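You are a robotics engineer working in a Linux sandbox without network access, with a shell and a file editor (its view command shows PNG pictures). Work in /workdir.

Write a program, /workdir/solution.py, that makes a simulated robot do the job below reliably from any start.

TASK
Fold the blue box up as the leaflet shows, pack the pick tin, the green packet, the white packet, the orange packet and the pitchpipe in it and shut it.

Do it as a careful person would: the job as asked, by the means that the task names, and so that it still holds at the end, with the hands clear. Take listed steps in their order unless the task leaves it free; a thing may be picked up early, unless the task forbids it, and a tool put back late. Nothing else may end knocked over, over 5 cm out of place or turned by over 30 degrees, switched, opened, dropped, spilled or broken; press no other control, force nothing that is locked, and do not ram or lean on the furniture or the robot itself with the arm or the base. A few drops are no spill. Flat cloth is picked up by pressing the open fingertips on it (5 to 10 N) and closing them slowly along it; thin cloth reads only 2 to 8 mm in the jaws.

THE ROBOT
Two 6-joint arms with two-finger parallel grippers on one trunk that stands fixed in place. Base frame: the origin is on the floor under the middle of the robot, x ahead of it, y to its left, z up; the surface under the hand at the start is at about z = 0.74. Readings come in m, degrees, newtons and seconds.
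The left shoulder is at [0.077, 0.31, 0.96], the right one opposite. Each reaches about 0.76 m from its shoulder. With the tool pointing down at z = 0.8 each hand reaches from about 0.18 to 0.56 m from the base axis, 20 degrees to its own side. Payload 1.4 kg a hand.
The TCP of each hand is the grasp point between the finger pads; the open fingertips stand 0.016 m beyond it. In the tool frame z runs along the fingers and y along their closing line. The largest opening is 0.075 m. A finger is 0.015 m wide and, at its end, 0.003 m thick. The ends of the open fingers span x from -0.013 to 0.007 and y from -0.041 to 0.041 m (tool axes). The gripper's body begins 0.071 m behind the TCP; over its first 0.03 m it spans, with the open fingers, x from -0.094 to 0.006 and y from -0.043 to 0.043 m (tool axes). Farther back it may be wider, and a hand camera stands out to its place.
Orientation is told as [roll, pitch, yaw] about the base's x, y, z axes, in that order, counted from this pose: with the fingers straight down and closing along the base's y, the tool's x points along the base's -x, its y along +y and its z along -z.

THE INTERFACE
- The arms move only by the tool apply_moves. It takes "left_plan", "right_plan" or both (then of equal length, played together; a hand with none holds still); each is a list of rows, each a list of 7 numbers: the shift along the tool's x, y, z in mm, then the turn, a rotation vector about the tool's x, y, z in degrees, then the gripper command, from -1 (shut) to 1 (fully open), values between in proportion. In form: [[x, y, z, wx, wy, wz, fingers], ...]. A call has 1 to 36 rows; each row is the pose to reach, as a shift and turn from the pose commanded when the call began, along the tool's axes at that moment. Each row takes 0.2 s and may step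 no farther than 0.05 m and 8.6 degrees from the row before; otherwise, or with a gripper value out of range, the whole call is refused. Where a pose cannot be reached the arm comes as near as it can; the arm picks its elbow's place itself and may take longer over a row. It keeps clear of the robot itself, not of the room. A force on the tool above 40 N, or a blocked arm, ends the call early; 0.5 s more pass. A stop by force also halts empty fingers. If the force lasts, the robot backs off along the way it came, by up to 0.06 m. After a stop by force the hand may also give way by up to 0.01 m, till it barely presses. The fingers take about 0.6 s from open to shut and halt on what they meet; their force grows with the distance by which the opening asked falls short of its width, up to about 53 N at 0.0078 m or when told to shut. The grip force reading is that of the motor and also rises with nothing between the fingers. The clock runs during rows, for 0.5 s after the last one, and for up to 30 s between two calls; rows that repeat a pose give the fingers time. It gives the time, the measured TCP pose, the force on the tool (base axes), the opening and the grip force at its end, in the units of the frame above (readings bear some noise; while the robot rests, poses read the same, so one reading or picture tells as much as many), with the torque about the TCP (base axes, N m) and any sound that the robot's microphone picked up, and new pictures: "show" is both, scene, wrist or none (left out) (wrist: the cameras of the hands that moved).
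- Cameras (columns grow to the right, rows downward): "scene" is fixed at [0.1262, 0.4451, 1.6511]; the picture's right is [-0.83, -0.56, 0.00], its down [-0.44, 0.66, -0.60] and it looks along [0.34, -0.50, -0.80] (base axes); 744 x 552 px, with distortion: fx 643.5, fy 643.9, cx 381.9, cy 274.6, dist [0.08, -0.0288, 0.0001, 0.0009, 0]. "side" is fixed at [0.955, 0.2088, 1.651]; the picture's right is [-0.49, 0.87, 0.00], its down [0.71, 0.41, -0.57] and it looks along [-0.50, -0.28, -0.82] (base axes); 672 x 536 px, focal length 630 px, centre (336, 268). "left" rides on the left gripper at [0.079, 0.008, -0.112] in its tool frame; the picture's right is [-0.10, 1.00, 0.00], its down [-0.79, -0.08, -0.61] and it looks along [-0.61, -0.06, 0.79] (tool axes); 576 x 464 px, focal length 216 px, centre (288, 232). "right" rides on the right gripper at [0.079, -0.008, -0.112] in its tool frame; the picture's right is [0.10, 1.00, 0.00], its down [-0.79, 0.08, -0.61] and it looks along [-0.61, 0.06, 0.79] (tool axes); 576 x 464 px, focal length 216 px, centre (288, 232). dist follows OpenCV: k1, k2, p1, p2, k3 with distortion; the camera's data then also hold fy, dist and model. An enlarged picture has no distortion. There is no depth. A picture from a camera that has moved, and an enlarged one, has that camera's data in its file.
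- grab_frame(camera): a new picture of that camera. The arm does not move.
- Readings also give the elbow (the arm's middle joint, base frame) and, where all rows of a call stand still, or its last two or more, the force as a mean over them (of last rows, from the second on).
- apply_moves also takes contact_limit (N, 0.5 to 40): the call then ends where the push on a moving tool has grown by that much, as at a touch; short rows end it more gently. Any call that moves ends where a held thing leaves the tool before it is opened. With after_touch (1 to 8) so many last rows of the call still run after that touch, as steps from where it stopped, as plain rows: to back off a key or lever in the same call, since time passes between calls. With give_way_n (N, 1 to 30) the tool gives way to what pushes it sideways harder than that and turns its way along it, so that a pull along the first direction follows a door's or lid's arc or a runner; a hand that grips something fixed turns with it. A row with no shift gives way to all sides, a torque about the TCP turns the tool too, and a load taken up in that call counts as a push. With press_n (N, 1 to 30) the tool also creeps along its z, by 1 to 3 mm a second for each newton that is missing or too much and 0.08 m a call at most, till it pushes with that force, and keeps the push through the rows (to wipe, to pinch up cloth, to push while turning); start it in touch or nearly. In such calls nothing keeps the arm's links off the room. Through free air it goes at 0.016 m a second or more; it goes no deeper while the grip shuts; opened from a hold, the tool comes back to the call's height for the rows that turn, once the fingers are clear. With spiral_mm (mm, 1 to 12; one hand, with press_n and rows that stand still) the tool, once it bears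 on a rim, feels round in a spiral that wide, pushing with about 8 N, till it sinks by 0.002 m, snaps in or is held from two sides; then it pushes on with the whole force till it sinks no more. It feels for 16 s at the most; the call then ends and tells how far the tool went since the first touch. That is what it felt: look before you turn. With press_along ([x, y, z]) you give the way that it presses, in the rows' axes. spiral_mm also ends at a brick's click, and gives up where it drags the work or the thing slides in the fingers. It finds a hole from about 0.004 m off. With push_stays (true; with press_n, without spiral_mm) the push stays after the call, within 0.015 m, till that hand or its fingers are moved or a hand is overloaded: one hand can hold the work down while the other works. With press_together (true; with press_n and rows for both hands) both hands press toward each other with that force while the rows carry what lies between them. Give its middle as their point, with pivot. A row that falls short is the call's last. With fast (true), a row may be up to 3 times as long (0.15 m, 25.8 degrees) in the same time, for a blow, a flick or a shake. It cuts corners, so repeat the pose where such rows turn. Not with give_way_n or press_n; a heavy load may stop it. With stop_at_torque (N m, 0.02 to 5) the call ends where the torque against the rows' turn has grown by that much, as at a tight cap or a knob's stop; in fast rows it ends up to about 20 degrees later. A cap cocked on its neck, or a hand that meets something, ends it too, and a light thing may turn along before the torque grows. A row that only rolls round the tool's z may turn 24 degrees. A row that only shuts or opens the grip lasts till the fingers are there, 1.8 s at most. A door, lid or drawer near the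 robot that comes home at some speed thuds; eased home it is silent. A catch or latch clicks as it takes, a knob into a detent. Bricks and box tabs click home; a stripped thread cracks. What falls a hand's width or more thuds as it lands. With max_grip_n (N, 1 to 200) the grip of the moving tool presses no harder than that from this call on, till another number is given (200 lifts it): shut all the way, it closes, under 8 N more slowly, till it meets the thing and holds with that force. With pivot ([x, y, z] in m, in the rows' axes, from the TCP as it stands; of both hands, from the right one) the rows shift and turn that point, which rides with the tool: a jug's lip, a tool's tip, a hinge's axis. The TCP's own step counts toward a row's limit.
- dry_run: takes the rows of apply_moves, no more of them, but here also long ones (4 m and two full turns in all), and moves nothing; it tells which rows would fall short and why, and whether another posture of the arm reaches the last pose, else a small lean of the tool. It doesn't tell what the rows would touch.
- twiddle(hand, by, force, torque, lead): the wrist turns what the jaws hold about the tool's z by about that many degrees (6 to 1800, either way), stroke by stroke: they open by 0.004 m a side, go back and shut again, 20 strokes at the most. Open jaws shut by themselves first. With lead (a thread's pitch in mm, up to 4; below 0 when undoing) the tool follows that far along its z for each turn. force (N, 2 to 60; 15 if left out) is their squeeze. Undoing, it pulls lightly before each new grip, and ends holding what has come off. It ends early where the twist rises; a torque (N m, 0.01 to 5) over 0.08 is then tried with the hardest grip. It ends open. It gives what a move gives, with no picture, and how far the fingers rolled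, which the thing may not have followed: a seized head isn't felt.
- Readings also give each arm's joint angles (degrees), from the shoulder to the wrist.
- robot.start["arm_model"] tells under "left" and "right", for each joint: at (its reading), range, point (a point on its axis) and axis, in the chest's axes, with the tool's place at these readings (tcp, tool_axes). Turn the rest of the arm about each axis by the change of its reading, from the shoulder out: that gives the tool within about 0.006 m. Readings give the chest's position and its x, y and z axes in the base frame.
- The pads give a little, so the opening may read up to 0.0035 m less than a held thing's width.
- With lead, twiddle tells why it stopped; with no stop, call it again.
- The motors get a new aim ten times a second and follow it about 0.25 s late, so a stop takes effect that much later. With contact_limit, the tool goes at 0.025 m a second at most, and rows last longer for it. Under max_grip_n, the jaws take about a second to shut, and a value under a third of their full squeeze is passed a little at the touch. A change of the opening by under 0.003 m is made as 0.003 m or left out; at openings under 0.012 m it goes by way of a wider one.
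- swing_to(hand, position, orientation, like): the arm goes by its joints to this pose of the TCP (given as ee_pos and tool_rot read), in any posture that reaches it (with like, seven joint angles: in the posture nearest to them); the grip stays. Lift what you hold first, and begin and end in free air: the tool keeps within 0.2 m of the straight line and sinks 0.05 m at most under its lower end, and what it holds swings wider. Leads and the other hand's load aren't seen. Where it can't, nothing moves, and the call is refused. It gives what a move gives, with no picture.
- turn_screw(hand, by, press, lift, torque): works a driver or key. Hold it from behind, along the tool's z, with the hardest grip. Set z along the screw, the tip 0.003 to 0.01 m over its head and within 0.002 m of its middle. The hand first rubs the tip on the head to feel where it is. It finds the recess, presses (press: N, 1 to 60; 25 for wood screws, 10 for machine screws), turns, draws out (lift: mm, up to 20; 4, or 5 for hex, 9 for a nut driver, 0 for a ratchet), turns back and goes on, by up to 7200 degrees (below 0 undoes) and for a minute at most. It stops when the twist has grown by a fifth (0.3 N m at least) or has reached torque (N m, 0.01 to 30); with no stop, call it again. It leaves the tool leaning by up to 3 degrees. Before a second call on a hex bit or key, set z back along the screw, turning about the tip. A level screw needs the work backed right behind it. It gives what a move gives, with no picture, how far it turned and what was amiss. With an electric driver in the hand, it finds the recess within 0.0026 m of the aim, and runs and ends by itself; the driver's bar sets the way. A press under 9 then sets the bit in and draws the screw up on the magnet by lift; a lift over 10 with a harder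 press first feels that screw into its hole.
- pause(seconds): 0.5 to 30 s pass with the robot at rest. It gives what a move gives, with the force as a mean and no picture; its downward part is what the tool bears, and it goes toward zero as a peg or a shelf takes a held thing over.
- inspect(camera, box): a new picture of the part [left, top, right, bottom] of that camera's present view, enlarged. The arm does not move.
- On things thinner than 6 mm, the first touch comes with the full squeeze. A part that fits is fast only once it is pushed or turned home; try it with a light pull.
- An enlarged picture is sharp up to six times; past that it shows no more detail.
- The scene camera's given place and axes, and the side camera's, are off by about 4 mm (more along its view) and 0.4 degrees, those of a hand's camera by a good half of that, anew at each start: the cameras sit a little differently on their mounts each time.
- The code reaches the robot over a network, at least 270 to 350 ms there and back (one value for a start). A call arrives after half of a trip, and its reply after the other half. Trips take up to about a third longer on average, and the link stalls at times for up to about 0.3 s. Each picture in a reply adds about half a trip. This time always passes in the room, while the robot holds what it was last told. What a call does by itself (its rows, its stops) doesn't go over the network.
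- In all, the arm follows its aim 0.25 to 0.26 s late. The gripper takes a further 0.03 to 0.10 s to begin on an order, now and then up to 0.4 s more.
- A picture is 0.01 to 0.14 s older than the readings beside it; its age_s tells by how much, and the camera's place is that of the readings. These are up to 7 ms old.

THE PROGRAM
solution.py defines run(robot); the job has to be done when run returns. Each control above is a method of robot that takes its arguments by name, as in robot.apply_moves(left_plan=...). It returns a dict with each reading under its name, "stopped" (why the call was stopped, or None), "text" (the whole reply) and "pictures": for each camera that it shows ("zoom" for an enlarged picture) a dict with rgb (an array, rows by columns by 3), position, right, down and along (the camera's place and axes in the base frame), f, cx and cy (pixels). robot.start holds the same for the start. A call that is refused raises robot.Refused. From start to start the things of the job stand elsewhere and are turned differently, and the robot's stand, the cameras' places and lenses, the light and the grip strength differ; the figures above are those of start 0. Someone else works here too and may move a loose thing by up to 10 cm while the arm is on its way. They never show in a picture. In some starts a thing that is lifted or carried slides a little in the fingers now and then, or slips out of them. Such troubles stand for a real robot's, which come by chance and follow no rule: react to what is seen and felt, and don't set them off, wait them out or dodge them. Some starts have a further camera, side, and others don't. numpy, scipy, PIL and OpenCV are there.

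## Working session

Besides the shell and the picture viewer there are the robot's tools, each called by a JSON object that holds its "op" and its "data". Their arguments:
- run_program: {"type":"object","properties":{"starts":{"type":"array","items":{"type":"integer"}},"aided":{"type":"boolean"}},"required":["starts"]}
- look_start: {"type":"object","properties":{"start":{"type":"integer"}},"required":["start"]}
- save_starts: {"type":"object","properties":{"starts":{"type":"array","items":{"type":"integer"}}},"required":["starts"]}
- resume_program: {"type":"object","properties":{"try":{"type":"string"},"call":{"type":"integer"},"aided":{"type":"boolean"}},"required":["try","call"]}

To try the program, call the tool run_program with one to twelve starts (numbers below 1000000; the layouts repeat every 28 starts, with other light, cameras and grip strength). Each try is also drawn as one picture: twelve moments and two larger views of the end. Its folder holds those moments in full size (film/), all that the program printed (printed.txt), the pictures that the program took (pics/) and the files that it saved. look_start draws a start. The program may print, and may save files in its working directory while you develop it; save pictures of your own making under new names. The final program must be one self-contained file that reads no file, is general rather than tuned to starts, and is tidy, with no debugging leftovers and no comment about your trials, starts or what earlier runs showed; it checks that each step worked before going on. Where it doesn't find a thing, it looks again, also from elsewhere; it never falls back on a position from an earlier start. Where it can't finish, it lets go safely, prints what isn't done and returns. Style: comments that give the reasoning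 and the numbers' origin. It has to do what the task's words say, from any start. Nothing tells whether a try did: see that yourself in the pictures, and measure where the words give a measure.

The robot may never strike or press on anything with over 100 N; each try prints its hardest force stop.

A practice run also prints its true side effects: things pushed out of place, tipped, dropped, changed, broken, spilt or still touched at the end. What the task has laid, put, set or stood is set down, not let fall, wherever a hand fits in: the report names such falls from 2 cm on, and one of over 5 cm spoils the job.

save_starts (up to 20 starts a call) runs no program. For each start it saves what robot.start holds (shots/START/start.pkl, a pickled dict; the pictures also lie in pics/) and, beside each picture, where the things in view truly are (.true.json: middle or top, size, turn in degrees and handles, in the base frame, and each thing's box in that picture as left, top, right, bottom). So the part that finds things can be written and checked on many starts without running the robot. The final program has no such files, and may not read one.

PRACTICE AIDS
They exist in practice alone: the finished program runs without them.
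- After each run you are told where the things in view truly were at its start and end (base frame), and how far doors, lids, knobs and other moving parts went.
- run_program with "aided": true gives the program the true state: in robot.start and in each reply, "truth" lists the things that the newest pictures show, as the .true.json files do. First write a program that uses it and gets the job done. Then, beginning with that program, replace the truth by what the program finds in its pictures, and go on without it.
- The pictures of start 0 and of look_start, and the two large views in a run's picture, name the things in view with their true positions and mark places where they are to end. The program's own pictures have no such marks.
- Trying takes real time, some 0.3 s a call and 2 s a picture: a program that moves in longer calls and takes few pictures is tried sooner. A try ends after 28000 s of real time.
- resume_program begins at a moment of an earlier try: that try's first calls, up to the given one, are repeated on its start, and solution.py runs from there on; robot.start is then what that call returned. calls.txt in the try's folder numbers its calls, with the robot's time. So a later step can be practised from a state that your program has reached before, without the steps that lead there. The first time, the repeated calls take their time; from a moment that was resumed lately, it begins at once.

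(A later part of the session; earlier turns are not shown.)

```bash
cd /workdir; python3 - <<'E'
import json,glob
for i in range(20,32):
    th={}
    for f in glob.glob(f'/workdir/shots/{i}/pics/*.true.json'):
        for t in json.load(open(f))['things']: th[t['name']]=t
    print('---',i, len(glob.glob(f'/workdir/shots/{i}/pics/*.true.json')), [ (n.split()[0],t.get('centre')[:2],t.get('yaw')) for n,t in th.items() if n in('blue box','pick tin','green packet','white packet','orange packet','pitchpipe')])
import pickle, numpy as np, cv2
ims=[]
for i in range(32):
    s=pickle.load(open(f'shots/{i}/start.pkl','rb'))
    p=s['pictures']['scene']
    print(i,p['position'],p['along'],p['f'],p['rgb'].shape,s['left_ee_pos'],s['right_ee_pos'],s['chest position'],list(s['pictures']))
    im=cv2.resize(p['rgb'][:,:,::-1],(496,368),interpolation=cv2.INTER_AREA).copy()
    cv2.putText(im,str(i),(5,25),0,0.9,(0,0,255),2)
    ims.append(im)
import os; os.makedirs('v',exist_ok=True)
for k in range(2):
    cv2.imwrite(f'v/scenes{k}.jpg',np.vstack([np.hstack(ims[k*16+r*4:k*16+r*4+4]) for r in range(4)]))
E
cat > solution.py <<'E'
def run(robot):
    r=robot.inspect(camera='scene',box=[30,25,310,330])
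    r=robot.inspect(camera='scene',box=[50,140,190,280])
    r=robot.inspect(camera='scene',box=[130,50,270,190])
    r=robot.inspect(camera='scene',box=[150,140,300,320])
    r=robot.inspect(camera='scene',box=[220,220,520,440])
    r=robot.inspect(camera='side',box=[210,190,460,470])
    print(r['text'])
    print({k:v for k,v in r['pictures']['zoom'].items() if k!='rgb'}, r['pictures']['zoom']['rgb'].shape)
    print([x for x in dir(robot) if not x.startswith('_')])
E
```

```text
--- 20 4 [('blue', [0.556, 0.228], 77.0), ('pick', [0.427, 0.482], 128.0), ('green', [0.191, 0.386], -44.0), ('white', [0.376, 0.579], -74.0), ('orange', [0.54, -0.006], -48.0), ('pitchpipe', [0.696, 0.068], 159.0)]
--- 21 4 [('blue', [0.457, -0.124], -106.0), ('pick', [0.369, 0.152], -33.0), ('green', [0.638, 0.002], 37.0), ('white', [0.669, 0.127], 93.0), ('orange', [0.323, -0.283], 78.0), ('pitchpipe', [0.409, -0.353], -73.0)]
--- 22 4 [('blue', [0.461, -0.092], -67.0), ('pick', [0.313, 0.184], -171.0), ('green', [0.603, 0.165], 52.0), ('white', [0.318, 0.09], 164.0), ('orange', [0.659, -0.253], 163.0), ('pitchpipe', [0.411, -0.301], 9.0)]
--- 23 4 [('blue', [0.413, -0.06], -109.0), ('pick', [0.7, 0.147], 178.0), ('green', [0.54, 0.172], 122.0), ('white', [0.452, 0.138], 118.0), ('orange', [0.579, -0.355], 67.0), ('pitchpipe', [0.399, -0.309], 180.0)]
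--- 24 4 [('blue', [0.385, -0.049], -83.0), ('pick', [0.514, 0.207], 131.0), ('green', [0.415, 0.208], 96.0), ('white', [0.314, 0.179], 144.0), ('orange', [0.517, -0.249], -96.0), ('pitchpipe', [0.591, -0.303], 107.0)]
--- 25 4 [('blue', [0.388, -0.14], -70.0), ('pick', [0.54, 0.153], 110.0), ('green', [0.622, 0.075], -95.0), ('white', [0.395, 0.075], 52.0), ('orange', [0.486, -0.364], 164.0), ('pitchpipe', [0.328, -0.418], -157.0)]
--- 26 4 [('blue', [0.417, -0.083], -106.0), ('pick', [0.369, 0.148], -105.0), ('green', [0.535, 0.084], 154.0), ('white', [0.668, 0.121], 71.0), ('orange', [0.514, -0.405], -177.0), ('pitchpipe', [0.604, -0.322], 39.0)]
--- 27 4 [('blue', [0.339, -0.17], -110.0), ('pick', [0.481, 0.092], -95.0), ('green', [0.257, 0.094], -136.0), ('white', [0.392, 0.116], -97.0), ('orange', [0.252, -0.343], 56.0), ('pitchpipe', [0.489, -0.418], 145.0)]
--- 28 4 [('blue', [0.43, -0.06], -85.0), ('pick', [0.619, 0.153], -83.0), ('green', [0.54, 0.152], 97.0), ('white', [0.37, 0.199], 78.0), ('orange', [0.446, -0.323], 163.0), ('pitchpipe', [0.589, -0.294], -115.0)]
--- 29 4 [('blue', [0.332, -0.197], -80.0), ('pick', [0.269, 0.066], 121.0), ('green', [0.493, 0.144], -139.0), ('white', [0.403, 0.044], -158.0), ('orange', [0.582, -0.375], -44.0), ('pitchpipe', [0.342, -0.407], 11.0)]
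--- 30 4 [('blue', [0.457, -0.178], -120.0), ('pick', [0.551, -0.007], -179.0), ('green', [0.338, 0.058], 90.0), ('white', [0.659, 0.038], -165.0), ('orange', [0.352, -0.345], -32.0), ('pitchpipe', [0.517, -0.411], 57.0)]
--- 31 4 [('blue', [0.419, -0.076], -116.0), ('pick', [0.4, 0.208], 67.0), ('green', [0.492, 0.149], 34.0), ('white', [0.61, 0.073], 21.0), ('orange', [0.384, -0.336], 118.0), ('pitchpipe', [0.737, -0.28], 22.0)]
0 [0.1262 0.4451 1.6511] [ 0.3357 -0.5016 -0.7973] 643.5 (552, 744, 3) [0.2716, 0.4449, 0.9994] [0.3061, -0.1355, 0.9896] [0.0, 0.0, 0.9601] ['scene', 'right', 'left', 'side']
1 [0.653  0.5592 1.6212] [-0.2235 -0.6481 -0.728 ] 701.6 (552, 744, 3) [0.3038, 0.3845, 0.9515] [0.311, -0.2447, 0.9526] [-0.0001, -0.0, 0.9599] ['scene', 'right', 'left', 'side']
2 [0.4746 0.3796 1.5446] [ 0.1228 -0.6058 -0.786 ] 582.2 (552, 744, 3) [0.2699, 0.0499, 0.9518] [0.3529, -0.257, 0.9518] [0.0001, -0.0002, 0.9601] ['scene', 'right', 'left', 'side']
3 [0.1439 0.4743 1.6405] [ 0.3082 -0.4633 -0.8309] 453.4 (552, 744, 3) [0.2761, 0.4386, 0.9952] [0.3519, -0.1783, 0.952] [-0.0, 0.0, 0.9599] ['scene', 'right', 'left', 'side']
4 [0.6537 1.204  2.1162] [-0.104  -0.7153 -0.691 ] 737.0 (552, 744, 3) [0.2741, 0.4395, 0.9885] [0.3512, -0.1798, 0.9521] [0.0, -0.0, 0.96] ['scene', 'right', 'left', 'side']
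5 [0.1398 0.4503 1.6727] [ 0.3522 -0.4954 -0.794 ] 657.3 (552, 744, 3) [0.2675, 0.4507, 1.0118] [0.2943, -0.1571, 1.0164] [-0.0001, -0.0001, 0.9601] ['scene', 'right', 'left', 'side']
6 [0.3099 0.6396 1.449 ] [ 0.2243 -0.7242 -0.6521] 737.0 (552, 744, 3) [0.3213, 0.0914, 0.952] [0.3315, -0.2148, 0.9513] [-0.0003, 0.0001, 0.9599] ['scene', 'right', 'left', 'side']
7 [0.7699 0.6628 1.4112] [-0.259  -0.8095 -0.5268] 737.0 (552, 744, 3) [0.3091, 0.3681, 0.9494] [0.2786, -0.3504, 0.9514] [0.0001, -0.0, 0.9601] ['scene', 'right', 'left', 'side']
8 [0.6051 0.6896 1.4725] [-0.0848 -0.8151 -0.5731] 737.0 (552, 744, 3) [0.3036, 0.3823, 0.9481] [0.3217, -0.2918, 0.9846] [0.0001, -0.0001, 0.96] ['scene', 'right', 'left', 'side']
9 [0.8073 0.6078 1.4859] [-0.3763 -0.6656 -0.6445] 707.2 (552, 744, 3) [0.2926, 0.4106, 0.9751] [0.3293, -0.218, 0.9518] [0.0, 0.0001, 0.9602] ['scene', 'right', 'left', 'side']
10 [0.9033 0.2175 1.5611] [-0.4466 -0.3623 -0.8181] 536.0 (552, 744, 3) [0.2643, 0.0722, 1.0135] [0.3329, -0.2133, 0.9891] [-0.0001, 0.0, 0.96] ['scene', 'right', 'left', 'side']
11 [0.0665 0.6108 1.9307] [ 0.2669 -0.4908 -0.8294] 685.4 (552, 744, 3) [0.2961, 0.4044, 0.9501] [0.3173, -0.2343, 0.9518] [-0.0001, 0.0002, 0.96] ['scene', 'right', 'left', 'side']
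12 [0.0345 0.5217 1.7262] [ 0.2628 -0.4824 -0.8356] 545.2 (552, 744, 3) [0.3433, 0.5052, 0.9531] [0.3436, -0.1952, 0.9529] [-0.0001, -0.0001, 0.9601] ['scene', 'right', 'left', 'side']
13 [0.4176 0.5451 1.6083] [ 0.0591 -0.6616 -0.7475] 737.0 (552, 744, 3) [0.3053, 0.3785, 0.9493] [0.3619, -0.3728, 0.9519] [0.0, -0.0001, 0.9598] ['scene', 'right', 'left', 'side']
14 [0.157  0.5472 1.3733] [ 0.389  -0.6921 -0.608 ] 590.0 (552, 744, 3) [0.2718, 0.037, 0.9517] [0.2774, -0.1855, 1.0182] [0.0001, 0.0001, 0.9599] ['scene', 'right', 'left', 'side']
15 [0.617  1.0203 1.7072] [-0.0985 -0.798  -0.5945] 737.0 (552, 744, 3) [0.2837, 0.4324, 0.9514] [0.3643, -0.2136, 0.9517] [0.0, -0.0, 0.96] ['scene', 'right', 'left', 'side']
16 [0.1322 0.4716 1.6428] [ 0.328  -0.5214 -0.7877] 727.5 (552, 744, 3) [0.2746, 0.4475, 0.9761] [0.3424, -0.1977, 0.9517] [0.0001, -0.0, 0.9599] ['scene', 'right', 'left', 'side']
17 [0.4463 0.6034 1.5044] [ 0.06   -0.7193 -0.6921] 659.0 (552, 744, 3) [0.3114, 0.1205, 0.9899] [0.2852, -0.1746, 1.0209] [-0.0001, 0.0, 0.9601] ['scene', 'right', 'left', 'side']
18 [0.8281 0.6371 1.8271] [-0.2442 -0.6085 -0.755 ] 737.0 (552, 744, 3) [0.3109, 0.1175, 0.9524] [0.3301, -0.2161, 0.9516] [0.0001, 0.0, 0.96] ['scene', 'right', 'left', 'side']
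19 [0.1805 0.5039 1.6379] [ 0.2496 -0.4892 -0.8357] 459.2 (552, 744, 3) [0.2814, 0.4353, 0.9519] [0.3192, -0.2321, 0.9525] [-0.0001, -0.0001, 0.9599] ['scene', 'right', 'left', 'side']
20 [0.9481 0.5027 1.6214] [-0.5137 -0.2348 -0.8252] 522.3 (552, 744, 3) [0.3435, 0.3903, 0.9528] [0.272, 0.0283, 0.9535] [-0.0001, 0.0001, 0.9601] ['scene', 'right', 'left', 'side']
21 [0.5698 0.7941 1.4248] [-0.0438 -0.8351 -0.5484] 737.0 (552, 744, 3) [0.3641, 0.469, 0.951] [0.3414, -0.1982, 0.952] [-0.0002, -0.0, 0.96] ['scene', 'right', 'left', 'side']
22 [0.2632 0.6353 1.4225] [ 0.2438 -0.7141 -0.6562] 671.0 (552, 744, 3) [0.263, 0.0725, 1.011] [0.3326, -0.214, 0.9516] [-0.0, -0.0002, 0.9602] ['scene', 'right', 'left', 'side']
23 [0.4633 0.6038 1.6529] [ 0.0665 -0.6024 -0.7954] 686.4 (552, 744, 3) [0.3488, 0.4975, 0.9517] [0.3007, -0.1449, 0.9723] [0.0001, -0.0, 0.9601] ['scene', 'right', 'left', 'side']
24 [-0.0379  0.2989  1.6936] [ 0.4523 -0.3699 -0.8116] 606.6 (552, 744, 3) [0.2646, 0.454, 1.0035] [0.3448, -0.1921, 0.9743] [0.0, -0.0001, 0.9601] ['scene', 'right', 'left', 'side']
25 [0.4702 0.7101 1.5787] [ 0.0187 -0.7341 -0.6788] 737.0 (552, 744, 3) [0.3745, 0.4514, 0.9517] [0.3211, -0.2299, 0.9517] [-0.0001, 0.0, 0.96] ['scene', 'right', 'left', 'side']
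26 [0.4419 0.5996 1.6382] [ 0.0739 -0.6556 -0.7515] 718.2 (552, 744, 3) [0.2837, 0.4317, 0.9503] [0.2985, -0.149, 1.0174] [0.0001, 0.0001, 0.9601] ['scene', 'right', 'left', 'side']
27 [0.0246 0.3939 1.6332] [ 0.3547 -0.5332 -0.768 ] 677.7 (552, 744, 3) [0.3008, 0.3902, 0.95] [0.3288, -0.3316, 0.9517] [0.0, -0.0001, 0.9599] ['scene', 'right', 'left', 'side']
28 [ 0.9097 -0.3088  1.6092] [-0.4866  0.2505 -0.8369] 499.8 (552, 744, 3) [0.2713, 0.4449, 1.0028] [0.3501, -0.1814, 0.9522] [0.0, 0.0001, 0.96] ['scene', 'right', 'left', 'side']
29 [0.665  0.7978 1.8848] [-0.1746 -0.6589 -0.7317] 737.0 (552, 744, 3) [0.3031, 0.3836, 0.9516] [0.2882, -0.2701, 0.9742] [-0.0001, 0.0001, 0.96] ['scene', 'right', 'left', 'side']
30 [0.2574 0.5179 1.6219] [ 0.2207 -0.5313 -0.8179] 468.3 (552, 744, 3) [0.3833, 0.4337, 0.9503] [0.2871, -0.27, 1.0265] [0.0002, 0.0002, 0.9601] ['scene', 'right', 'left', 'side']
31 [0.1381 0.4293 1.658 ] [ 0.3618 -0.4862 -0.7955] 597.6 (552, 744, 3) [0.2754, 0.4381, 0.9743] [0.2938, -0.1585, 0.9837] [0.0002, 0.0001, 0.96] ['scene', 'right', 'left', 'side']
```

{"op": "run_program", "data": {"starts": [0], "aided": true}}

```text
start 0: the program ran to its end; ended at 4 s after 6 calls; force stops 0; side effects: none; picture: runs/003_start0/film.png
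truly, at the start (base frame, m): blue box middle [0.43, -0.06, 0.741], turned -85.0 degrees; pick tin middle [0.619, 0.153, 0.748], turned -83.0 degrees; blue box inside top [0.432, -0.06, 0.743], turned -85.0 degrees; green packet middle [0.54, 0.152, 0.749], turned 97.0 degrees; white packet middle [0.37, 0.199, 0.748], turned 78.0 degrees; orange packet middle [0.446, -0.323, 0.75], turned 163.0 degrees; pitchpipe middle [0.589, -0.294, 0.748], turned -115.0 degrees; hand brush middle [0.405, 0.385, 0.889], turned -88.0 degrees; blue box right front ear middle [0.344, -0.178, 0.741], turned to -0.0 degrees (shut 90.0, open 0.0); blue box wall top middle [0.309, -0.071, 0.741], turned to -0.0 degrees (shut 90.0, open 0.0); blue box inner wall middle [0.282, -0.074, 0.741], turned to 0.0 degrees (shut 90.0, open 0.0); blue box front wall middle [0.336, -0.069, 0.741], turned to -0.0 degrees (shut 90.0, open 0.0); blue box right side middle [0.441, -0.169, 0.741], turned to 0.0 degrees (shut 90.0, open 0.0); sponge middle [0.402, 0.675, 0.866]; blue box left front ear middle [0.323, 0.041, 0.741], turned to -0.0 degrees (shut 90.0, open 0.0); blue box left side middle [0.42, 0.05, 0.741], turned to 0.0 degrees (shut 90.0, open 0.0)
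truly, at the end (base frame, m): blue box middle [0.43, -0.06, 0.741], turned -85.0 degrees; pick tin middle [0.619, 0.153, 0.748], turned -83.0 degrees; blue box inside top [0.432, -0.06, 0.743], turned -85.0 degrees; green packet middle [0.54, 0.152, 0.749], turned 97.0 degrees; white packet middle [0.37, 0.199, 0.748], turned 78.0 degrees; orange packet middle [0.446, -0.323, 0.75], turned 163.0 degrees; pitchpipe middle [0.589, -0.294, 0.748], turned -115.0 degrees; hand brush middle [0.405, 0.385, 0.889], turned -88.0 degrees; blue box right front ear middle [0.344, -0.178, 0.741], turned to -0.0 degrees (shut 90.0, open 0.0); blue box wall top middle [0.309, -0.071, 0.741], turned to -0.0 degrees (shut 90.0, open 0.0); blue box inner wall middle [0.282, -0.074, 0.741], turned to 0.0 degrees (shut 90.0, open 0.0); blue box front wall middle [0.336, -0.069, 0.741], turned to -0.0 degrees (shut 90.0, open 0.0); blue box right side middle [0.441, -0.169, 0.741], turned to 0.0 degrees (shut 90.0, open 0.0); sponge middle [0.402, 0.675, 0.866]; blue box left front ear middle [0.323, 0.041, 0.741], turned to -0.0 degrees (shut 90.0, open 0.0); blue box left side middle [0.42, 0.05, 0.741], turned to 0.0 degrees (shut 90.0, open 0.0)
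truly, parts that move: blue box right front ear turns from 90 (shut) to 0 (open) degrees: -0 at the start, -0 to -0 on the way, -0 at the end; blue box wall top turns from 90 (shut) to 0 (open) degrees: -0 at the start, -0 to -0 on the way, -0 at the end; blue box inner wall turns from 90 (shut) to 0 (open) degrees: 0 at the start, 0 to 0 on the way, 0 at the end; blue box front wall turns from 90 (shut) to 0 (open) degrees: -0 at the start, -0 to -0 on the way, -0 at the end; blue box right side turns from 90 (shut) to 0 (open) degrees: 0 at the start, 0 to 0 on the way, 0 at the end; blue box left front ear turns from 90 (shut) to 0 (open) degrees: -0 at the start, -0 to -0 on the way, -0 at the end; blue box left side turns from 90 (shut) to 0 (open) degrees: 0 at the start, 0 to 0 on the way, 0 at the end
1.91 times; it has an f, cx and cy of its own
{'position': array([0.955 , 0.2088, 1.651 ]), 'right': array([-0.4936,  0.8697,  0.    ]), 'down': array([ 0.7141,  0.4053, -0.5708]), 'along': array([-0.4964, -0.2817, -0.8211]), 'f': 1206.4, 'cx': 337.9, 'cy': 149.3, 'age_s': 0.067} (536, 672, 3)
['Refused', 'start']
```

```bash
cd /workdir; ls -R runs/003_start0; cat runs/003_start0/calls.txt; cat runs/003_start0/printed.txt | head -30
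```

```text
runs/003_start0:
calls.txt
film
film.png
pics
printed.txt
solution.py

runs/003_start0/film:
00_0s.png
01_0s.png
02_0s.png
03_0s.png
04_0s.png
05_0s.png
06_4s.png
07_4s.png
08_4s.png
09_4s.png
10_4s.png
11_4s.png

runs/003_start0/pics:
000_left.json
000_left.png
000_right.json
000_right.png
000_scene.json
000_scene.png
000_side.json
000_side.png
001_zoom.json
001_zoom.png
002_zoom.json
002_zoom.png
003_zoom.json
003_zoom.png
004_zoom.json
004_zoom.png
005_zoom.json
005_zoom.png
006_zoom.json
006_zoom.png
1 0.2 s inspect
2 0.8 s inspect
3 1.3 s inspect
4 1.9 s inspect
5 2.6 s inspect
6 3.1 s inspect
1.91 times; it has an f, cx and cy of its own
{'position': array([0.955 , 0.2088, 1.651 ]), 'right': array([-0.4936,  0.8697,  0.    ]), 'down': array([ 0.7141,  0.4053, -0.5708]), 'along': array([-0.4964, -0.2817, -0.8211]), 'f': 1206.4, 'cx': 337.9, 'cy': 149.3, 'age_s': 0.067} (536, 672, 3)
['Refused', 'start']
```

View /workdir/v/scenes0.jpg

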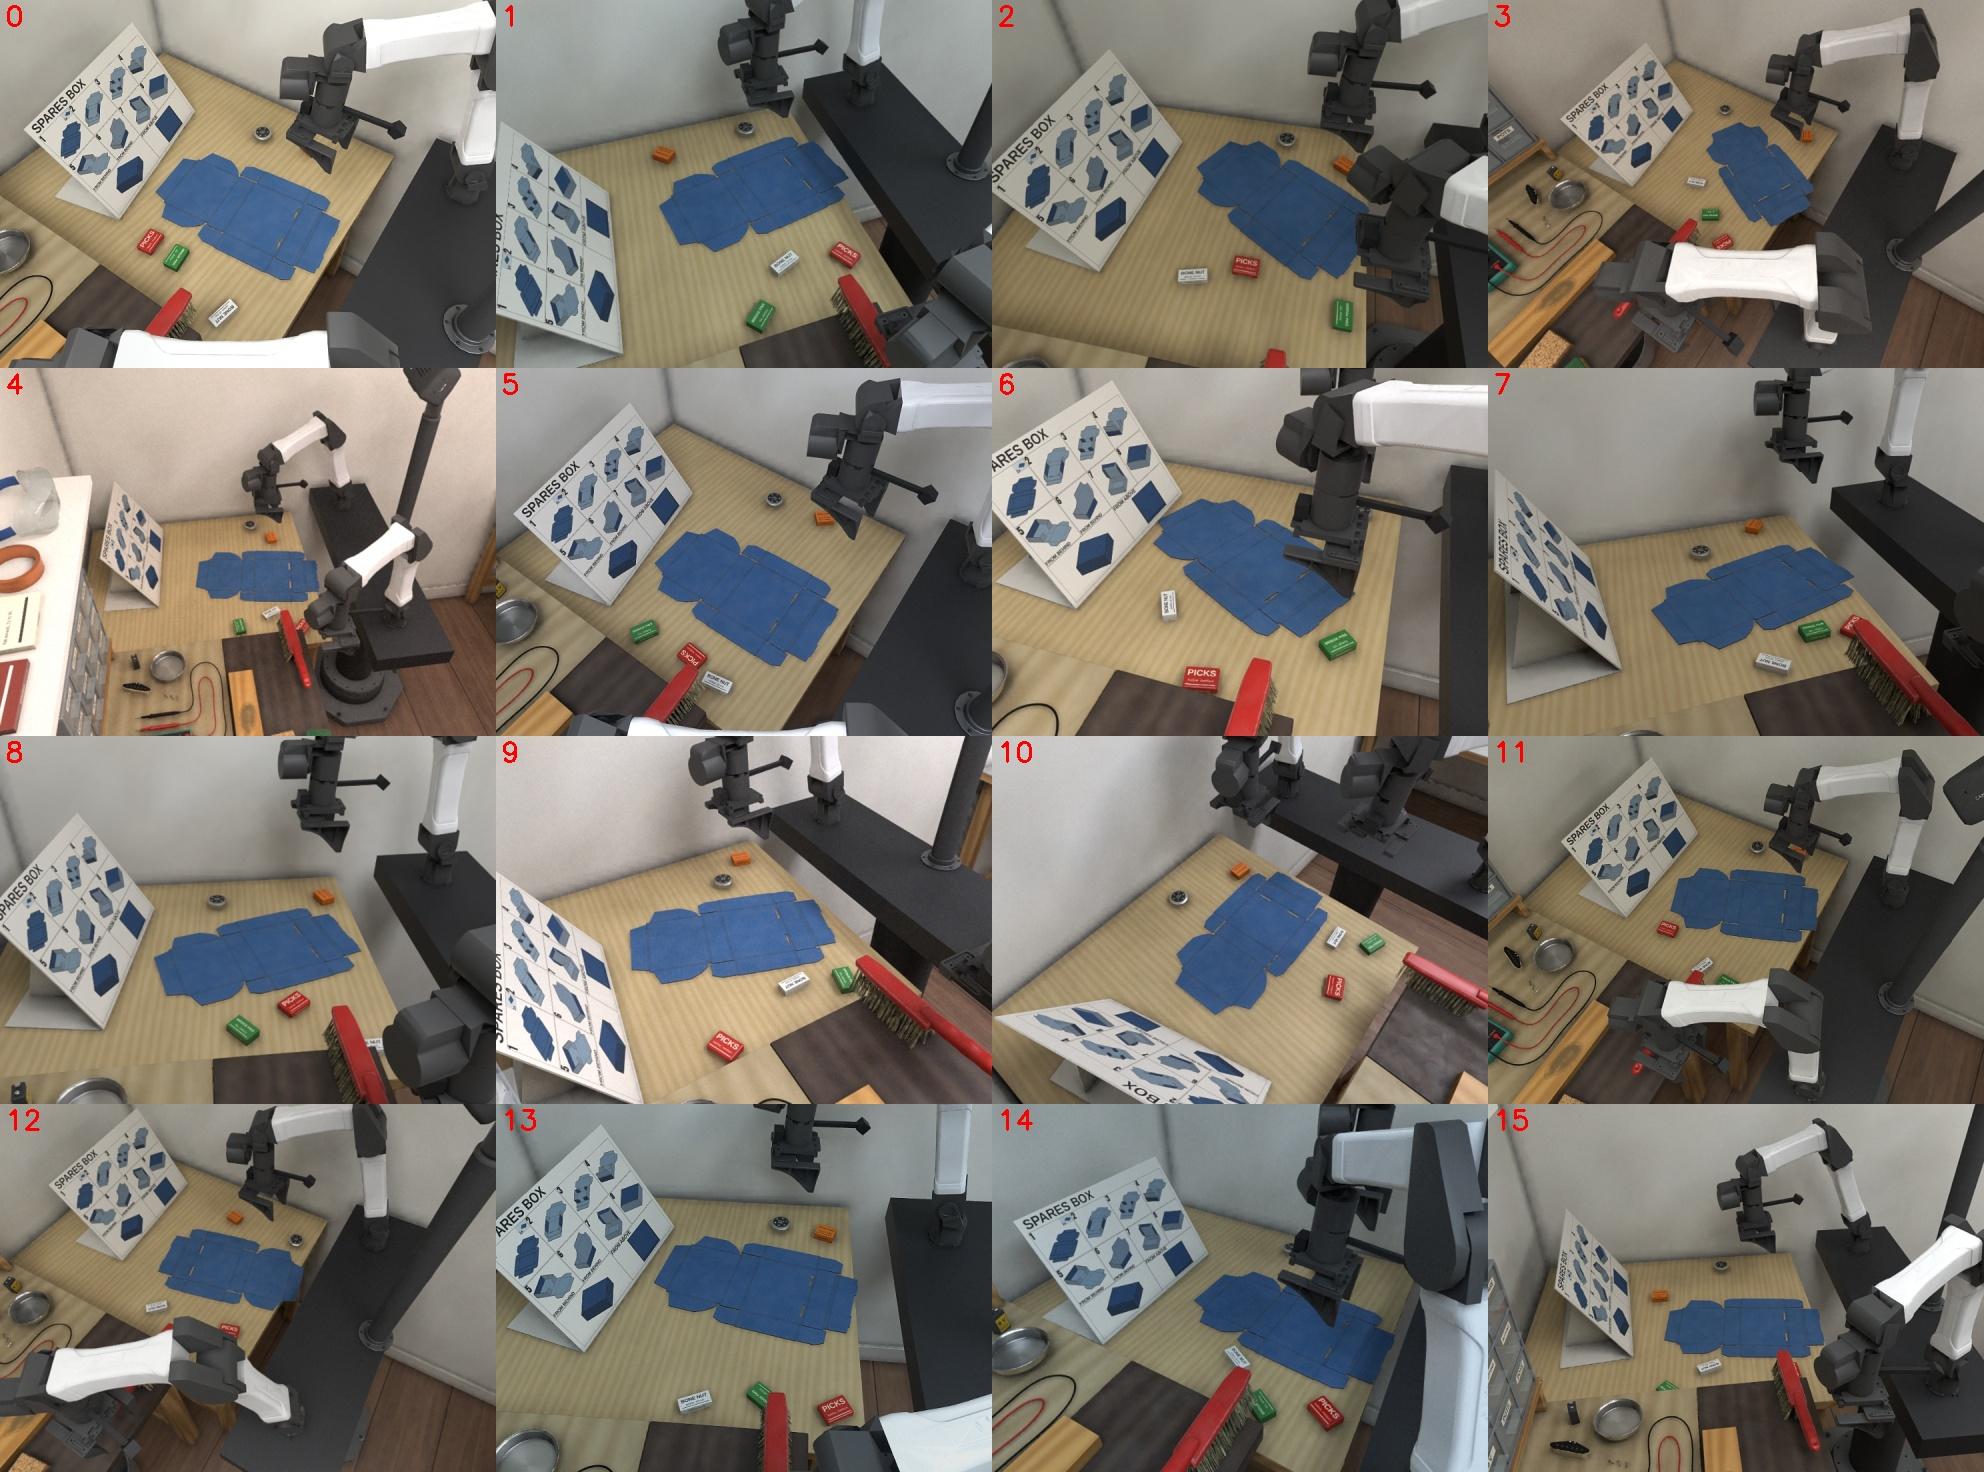

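View /workdir/runs/003_start0/pics/001_zoom.png

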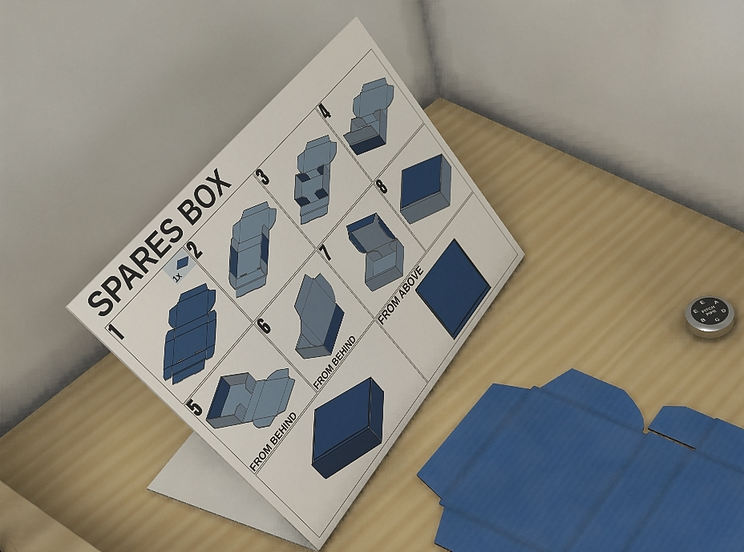

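View /workdir/runs/003_start0/pics/005_zoom.png

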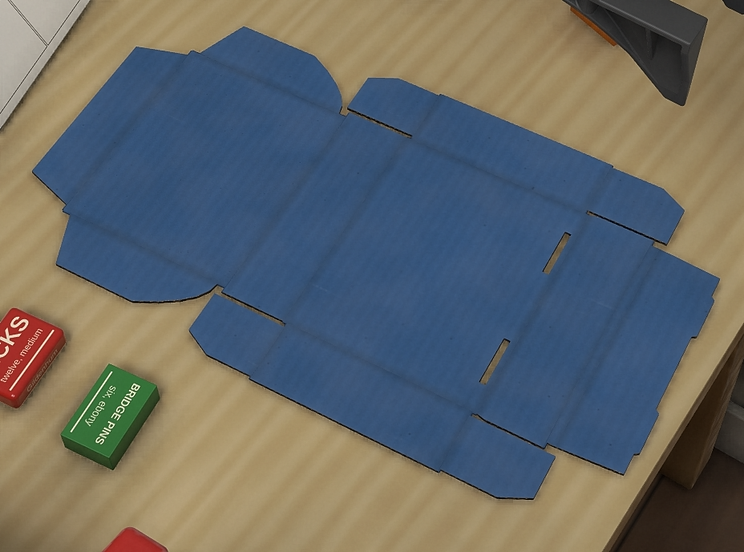

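View /workdir/v/scenes1.jpg

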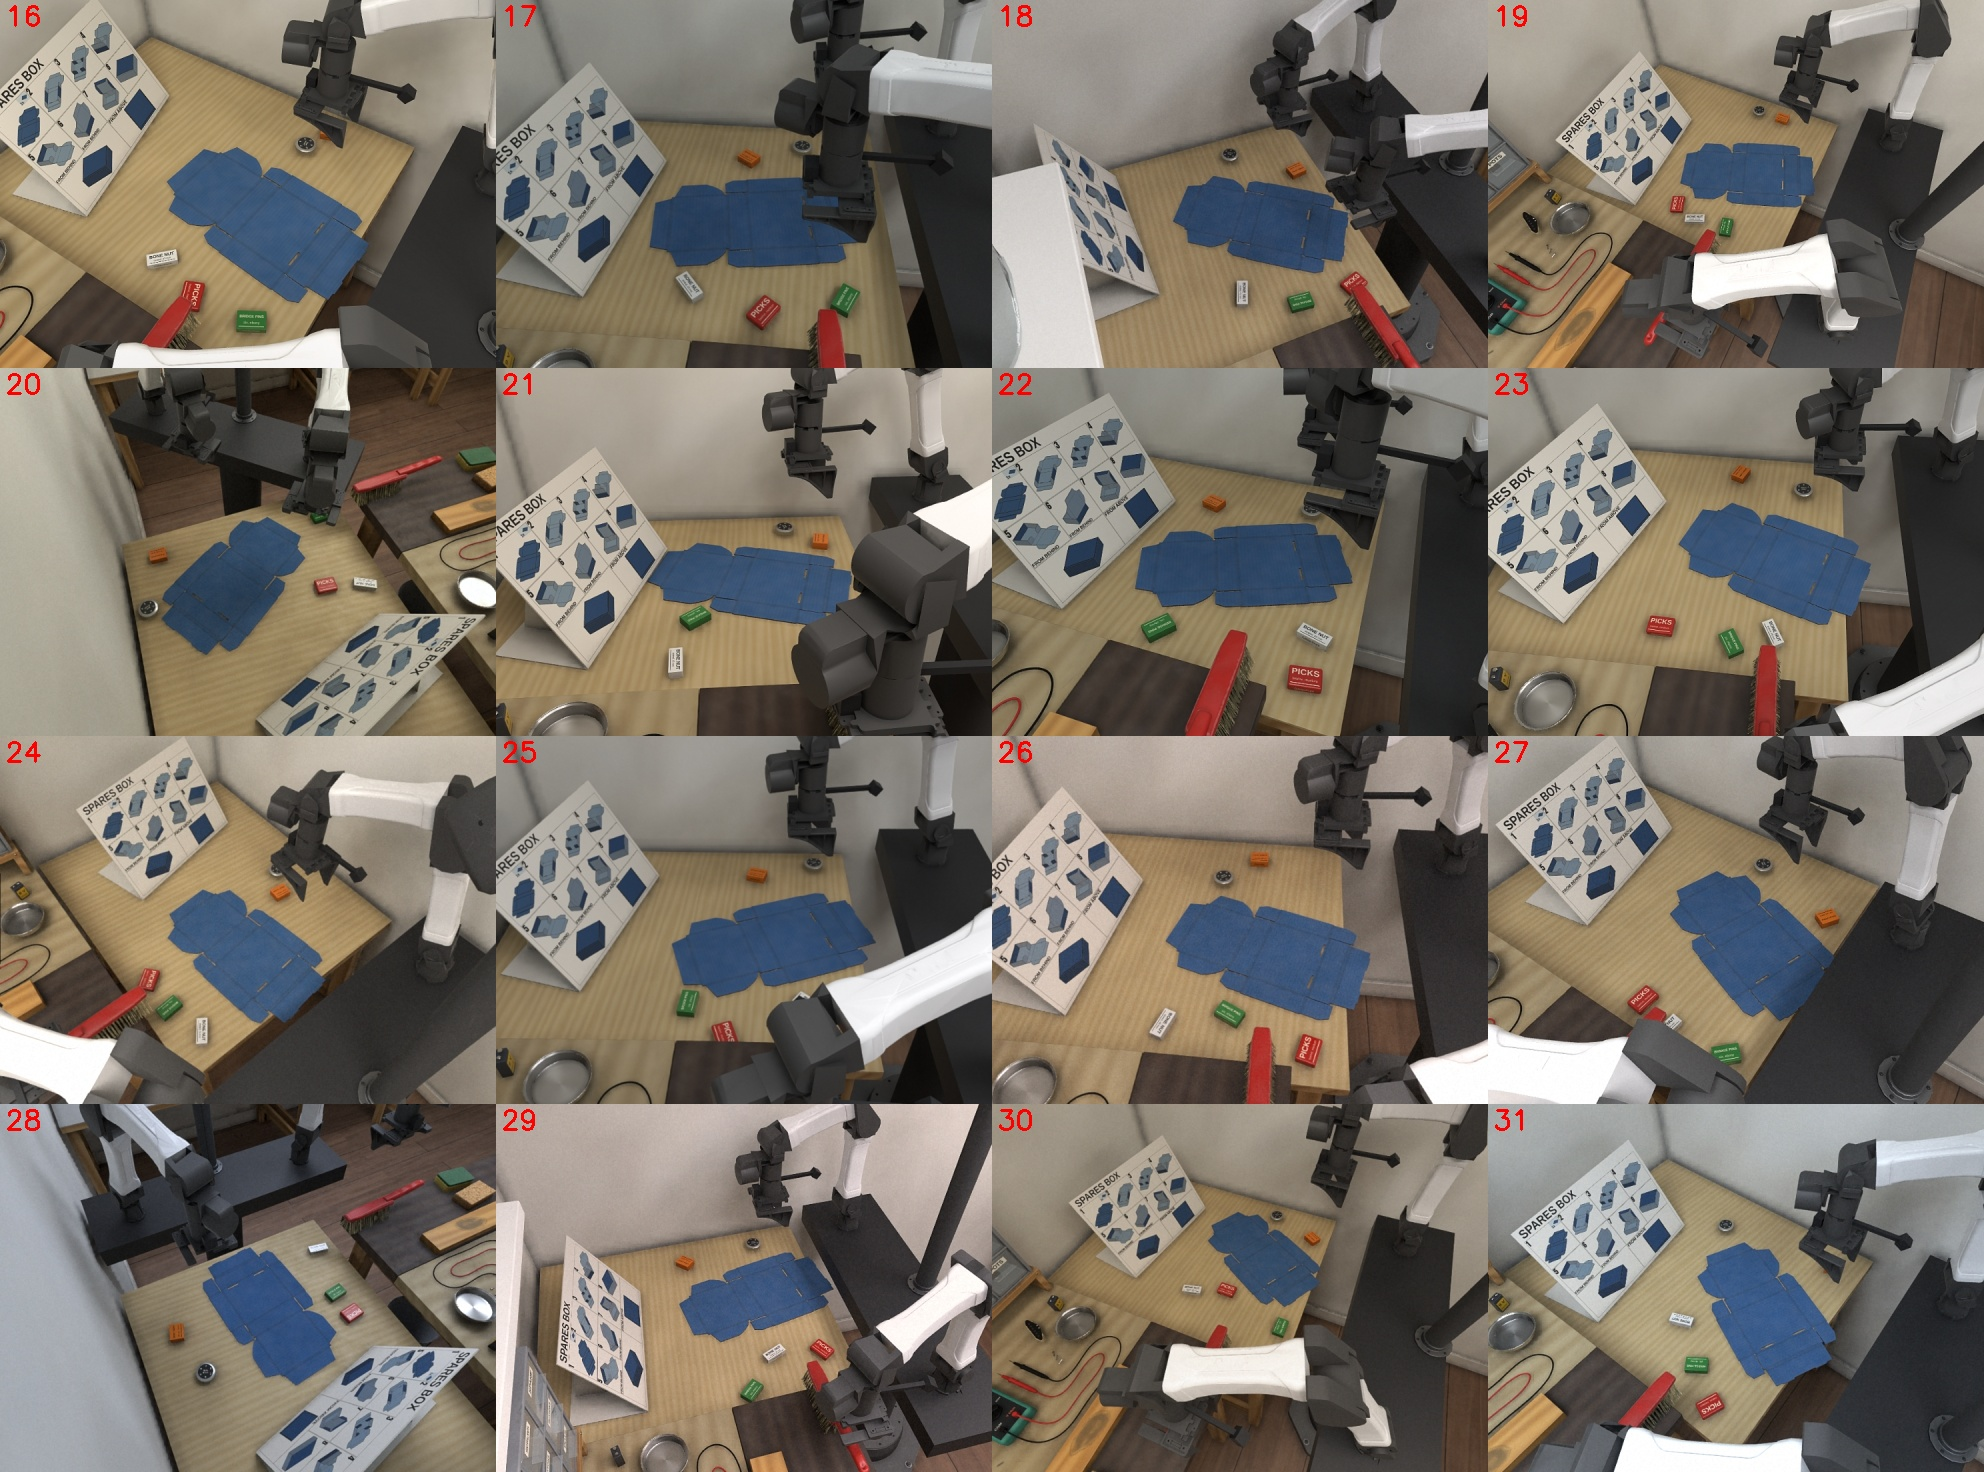

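```bash
cd /workdir; cat > solution.py <<'E'
import numpy as np, pickle
def run(robot):
    out=[]
    for x in (0,90,180):
        for y in (40,120,200,280):
            r=robot.inspect(camera='scene',box=[x,y,x+124,y+92]); out.append(r['pictures']['zoom'])
    for x in (210,310,410,510):
        for y in (220,300):
            r=robot.inspect(camera='scene',box=[x,y,x+124,y+92]); out.append(r['pictures']['zoom'])
E
```

```text
(no output)
```

{"op": "run_program", "data": {"starts": [22], "aided": true}}

```text
start 22: the program ran to its end; ended at 10 s after 20 calls; force stops 0; side effects: none; picture: runs/004_start22/film.png
truly, at the start (base frame, m): blue box middle [0.461, -0.092, 0.741], turned -67.0 degrees; pick tin middle [0.313, 0.184, 0.748], turned -171.0 degrees; blue box inside top [0.462, -0.092, 0.743], turned -67.0 degrees; green packet middle [0.603, 0.165, 0.749], turned 52.0 degrees; white packet middle [0.318, 0.09, 0.748], turned 164.0 degrees; orange packet middle [0.659, -0.253, 0.75], turned 163.0 degrees; pitchpipe middle [0.411, -0.301, 0.748], turned 9.0 degrees; blue box inner wall middle [0.324, -0.15, 0.741], turned to 0.0 degrees (shut 90.0, open 0.0); blue box wall top middle [0.348, -0.139, 0.741], turned to -0.0 degrees (shut 90.0, open 0.0); blue box right front ear middle [0.414, -0.231, 0.741], turned to -0.0 degrees (shut 90.0, open 0.0); blue box front wall middle [0.373, -0.129, 0.741], turned to -0.0 degrees (shut 90.0, open 0.0); blue box right side middle [0.503, -0.194, 0.741], turned to 0.0 degrees (shut 90.0, open 0.0); blue box left front ear middle [0.329, -0.028, 0.741], turned to -0.0 degrees (shut 90.0, open 0.0); blue box left side middle [0.418, 0.009, 0.741], turned to 0.0 degrees (shut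 90.0, open 0.0); hand brush middle [0.405, 0.385, 0.889], turned -88.0 degrees; blue box right back ear middle [0.591, -0.157, 0.741], turned to 0.0 degrees (shut 90.0, open 0.0)
truly, at the end (base frame, m): blue box middle [0.461, -0.092, 0.741], turned -67.0 degrees; pick tin middle [0.313, 0.184, 0.748], turned -171.0 degrees; blue box inside top [0.462, -0.092, 0.743], turned -67.0 degrees; green packet middle [0.603, 0.165, 0.749], turned 52.0 degrees; white packet middle [0.318, 0.09, 0.748], turned 164.0 degrees; orange packet middle [0.659, -0.253, 0.75], turned 163.0 degrees; pitchpipe middle [0.411, -0.301, 0.748], turned 9.0 degrees; blue box inner wall middle [0.324, -0.15, 0.741], turned to 0.0 degrees (shut 90.0, open 0.0); blue box wall top middle [0.348, -0.139, 0.741], turned to -0.0 degrees (shut 90.0, open 0.0); blue box right front ear middle [0.414, -0.231, 0.741], turned to -0.0 degrees (shut 90.0, open 0.0); blue box front wall middle [0.373, -0.129, 0.741], turned to -0.0 degrees (shut 90.0, open 0.0); blue box right side middle [0.503, -0.194, 0.741], turned to 0.0 degrees (shut 90.0, open 0.0); blue box left front ear middle [0.329, -0.028, 0.741], turned to -0.0 degrees (shut 90.0, open 0.0); blue box left side middle [0.418, 0.009, 0.741], turned to 0.0 degrees (shut 90.0, open 0.0); hand brush middle [0.405, 0.385, 0.889], turned -88.0 degrees; blue box right back ear middle [0.591, -0.157, 0.741], turned to 0.0 degrees (shut 90.0, open 0.0)
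truly, parts that move: blue box inner wall turns from 90 (shut) to 0 (open) degrees: 0 at the start, 0 to 0 on the way, 0 at the end; blue box wall top turns from 90 (shut) to 0 (open) degrees: -0 at the start, -0 to -0 on the way, -0 at the end; blue box right front ear turns from 90 (shut) to 0 (open) degrees: -0 at the start, -0 to -0 on the way, -0 at the end; blue box front wall turns from 90 (shut) to 0 (open) degrees: -0 at the start, -0 to -0 on the way, -0 at the end; blue box right side turns from 90 (shut) to 0 (open) degrees: 0 at the start, 0 to 0 on the way, 0 at the end; blue box left front ear turns from 90 (shut) to 0 (open) degrees: -0 at the start, -0 to -0 on the way, -0 at the end; blue box left side turns from 90 (shut) to 0 (open) degrees: 0 at the start, 0 to 0 on the way, 0 at the end; blue box right back ear turns from 90 (shut) to 0 (open) degrees: 0 at the start, 0 to 0 on the way, 0 at the end
```

```bash
cd /workdir; mkdir -p tools; cat > tools/u.py <<'E'
import json,glob,pickle,numpy as np,cv2
def loadpic(png):
    p=json.load(open(png[:-4]+'.json'))
    for k in('position','right','down','along'): p[k]=np.array(p[k])
    p['rgb']=cv2.imread(png)[:,:,::-1].copy()
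    return p
def proj(p,X):
    d=np.asarray(X,float)-p['position']
    z=d@p['along']; x=d@p['right']/z; y=d@p['down']/z
    if p.get('dist') is not None:
        k1,k2,p1,p2,k3=p['dist']; r=x*x+y*y; s=1+r*(k1+r*(k2+r*k3))
        x,y=x*s+2*p1*x*y+p2*(r+2*x*x), y*s+p1*(r+2*y*y)+2*p2*x*y
    return np.stack([p['f']*x+p['cx'],p.get('fy',p['f'])*y+p['cy']],-1)
def mosaic(pics,X):
    out=np.zeros(X.shape[:2]+(3,),np.uint8)
    for p in pics:
        uv=proj(p,X).astype(np.float32)-0.5
        h,w=p['rgb'].shape[:2]
        m=(uv[...,0]>1)&(uv[...,0]<w-2)&(uv[...,1]>1)&(uv[...,1]<h-2)
        im=cv2.remap(p['rgb'],uv[...,0],uv[...,1],cv2.INTER_CUBIC)
        out[m]=im[m]
    return out
def truth(i):
    th={}
    for f in glob.glob(f'/workdir/shots/{i}/pics/*.true.json'):
        for t in json.load(open(f))['things']: th[t['name']]=t
    return th
E
python3 - <<'E'
import sys; sys.path.insert(0,'tools')
from u import *
pics=[loadpic(f) for f in sorted(glob.glob('runs/004_start22/pics/*zoom.png'))]
sc=loadpic('runs/004_start22/pics/000_scene.png')
# virtual view 6x
u,v=np.meshgrid(np.arange(0,310,1/5),np.arange(30,380,1/5))
d=sc['along']+((u-sc['cx'])/sc['f'])[...,None]*sc['right']+((v-sc['cy'])/sc['f'])[...,None]*sc['down']
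im=mosaic(pics,sc['position']+d)
cv2.imwrite('v/leaf_raw.png',im[:,:,::-1])
print(im.shape)
# box frame: a toward lid, b to left
yaw=np.radians(-67+90); ea=np.array([np.cos(yaw),np.sin(yaw),0]); eb=np.array([-ea[1],ea[0],0])
a,b=np.meshgrid(np.arange(-0.2,0.32,1/3500),np.arange(0.16,-0.16,-1/3500))
X=np.array([0.461,-0.092,0.743])+a[...,None]*ea+b[...,None]*eb
im=mosaic([sc]+pics[12:],X)
cv2.imwrite('v/blank_raw.png',im[:,:,::-1])
im=im.copy()
for A in range(-200,320,20):
    x=int((A/1000+.2)*3500); cv2.line(im,(x,0),(x,12),(0,0,0),1); cv2.putText(im,str(A),(x-14,28),0,.45,(0,0,0),1)
for B in range(-140,160,20):
    y=int((.16-B/1000)*3500); cv2.line(im,(0,y),(12,y),(0,0,0),1); cv2.putText(im,str(B),(14,y+5),0,.45,(0,0,0),1)
cv2.imwrite('v/blank.jpg',im[:,:,::-1])
import pprint
al={}
for i in range(32):
    th=truth(i); bx=th['blue box']; y=np.radians(bx['yaw']+90); R=np.array([[np.cos(y),np.sin(y),0],[-np.sin(y),np.cos(y),0],[0,0,1]])
    for n,t in th.items():
        if 'pivot' in t:
            al.setdefault(n,[]).append(np.r_[R@(np.array(t['centre'])-bx['centre']),R@(np.array(t['pivot'])-bx['centre']),R@(np.array(t.get('handles',[bx['centre']])[0])-bx['centre']),np.array(t['shut_open'])/1000,R@t['axis']/1000])
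for n,v in al.items(): print(n,len(v),np.round(np.mean(v,0)*1000,1))
E
```

```text
(1750, 1550, 3)
blue box right front ear 30 [ -97.4 -110.     0.   -68.1 -110.6    0.  -120.1 -105.7    0.    90.
    0.    -0.     1.     0. ]
blue box wall top 29 [-1.221e+02  1.000e-01  0.000e+00 -1.186e+02  0.000e+00  0.000e+00
  0.000e+00  0.000e+00  0.000e+00  9.000e+01  0.000e+00 -0.000e+00
  1.000e+00  0.000e+00]
blue box inner wall 28 [-1.486e+02 -1.000e-01  0.000e+00 -1.253e+02  1.000e-01  0.000e+00
 -1.636e+02  0.000e+00  0.000e+00  9.000e+01  0.000e+00 -0.000e+00
  1.000e+00  0.000e+00]
blue box front wall 29 [-95.1   0.    0.  -71.5   0.1   0.    0.    0.    0.   90.    0.   -0.
   1.    0. ]
blue box right side 31 [ 1.000e-01 -1.102e+02  0.000e+00  0.000e+00 -8.640e+01  0.000e+00
  0.000e+00  0.000e+00  0.000e+00  9.000e+01  0.000e+00 -1.000e+00
 -0.000e+00  0.000e+00]
blue box left front ear 11 [ -97.5  110.     0.   -68.4  110.9    0.  -120.4  100.2    0.    90.
    0.    -0.     1.     0. ]
blue box left side 7 [ -0.2 110.3   0.   -0.3  86.7   0.    0.    0.    0.   90.    0.    1.
   0.    0. ]
blue box back wall 15 [95.4 -0.   0.  71.9  0.1  0.   0.   0.   0.  90.   0.  -0.  -1.   0. ]
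blue box right back ear 21 [  94.7 -110.     0.    68.1 -110.6    0.   114.8 -105.7    0.    90.
    0.     0.    -1.     0. ]
blue box right lid wing 5 [ 188.7  -99.6    0.   185.6  -81.9    0.   199.1 -112.6    0.    90.
    0.    -1.    -0.     0. ]
blue box left lid wing 2 [187.6 100.    0.  185.1  82.1   0.  198.8 113.3   0.   90.    0.    1.
   0.    0. ]
blue box left back ear 4 [ 94.4 110.1   0.   68.  111.    0.  114.1 100.9   0.   90.    0.    0.
  -1.    0. ]
blue box lid 2 [185.6   0.    0.  118.9   0.    0.    0.    0.    0.   90.    0.    0.
  -1.    0. ]
blue box lid flap 2 [270.6   0.5   0.  251.2   0.5   0.  282.5   0.6   0.   90.    0.    0.
  -1.    0. ]
```

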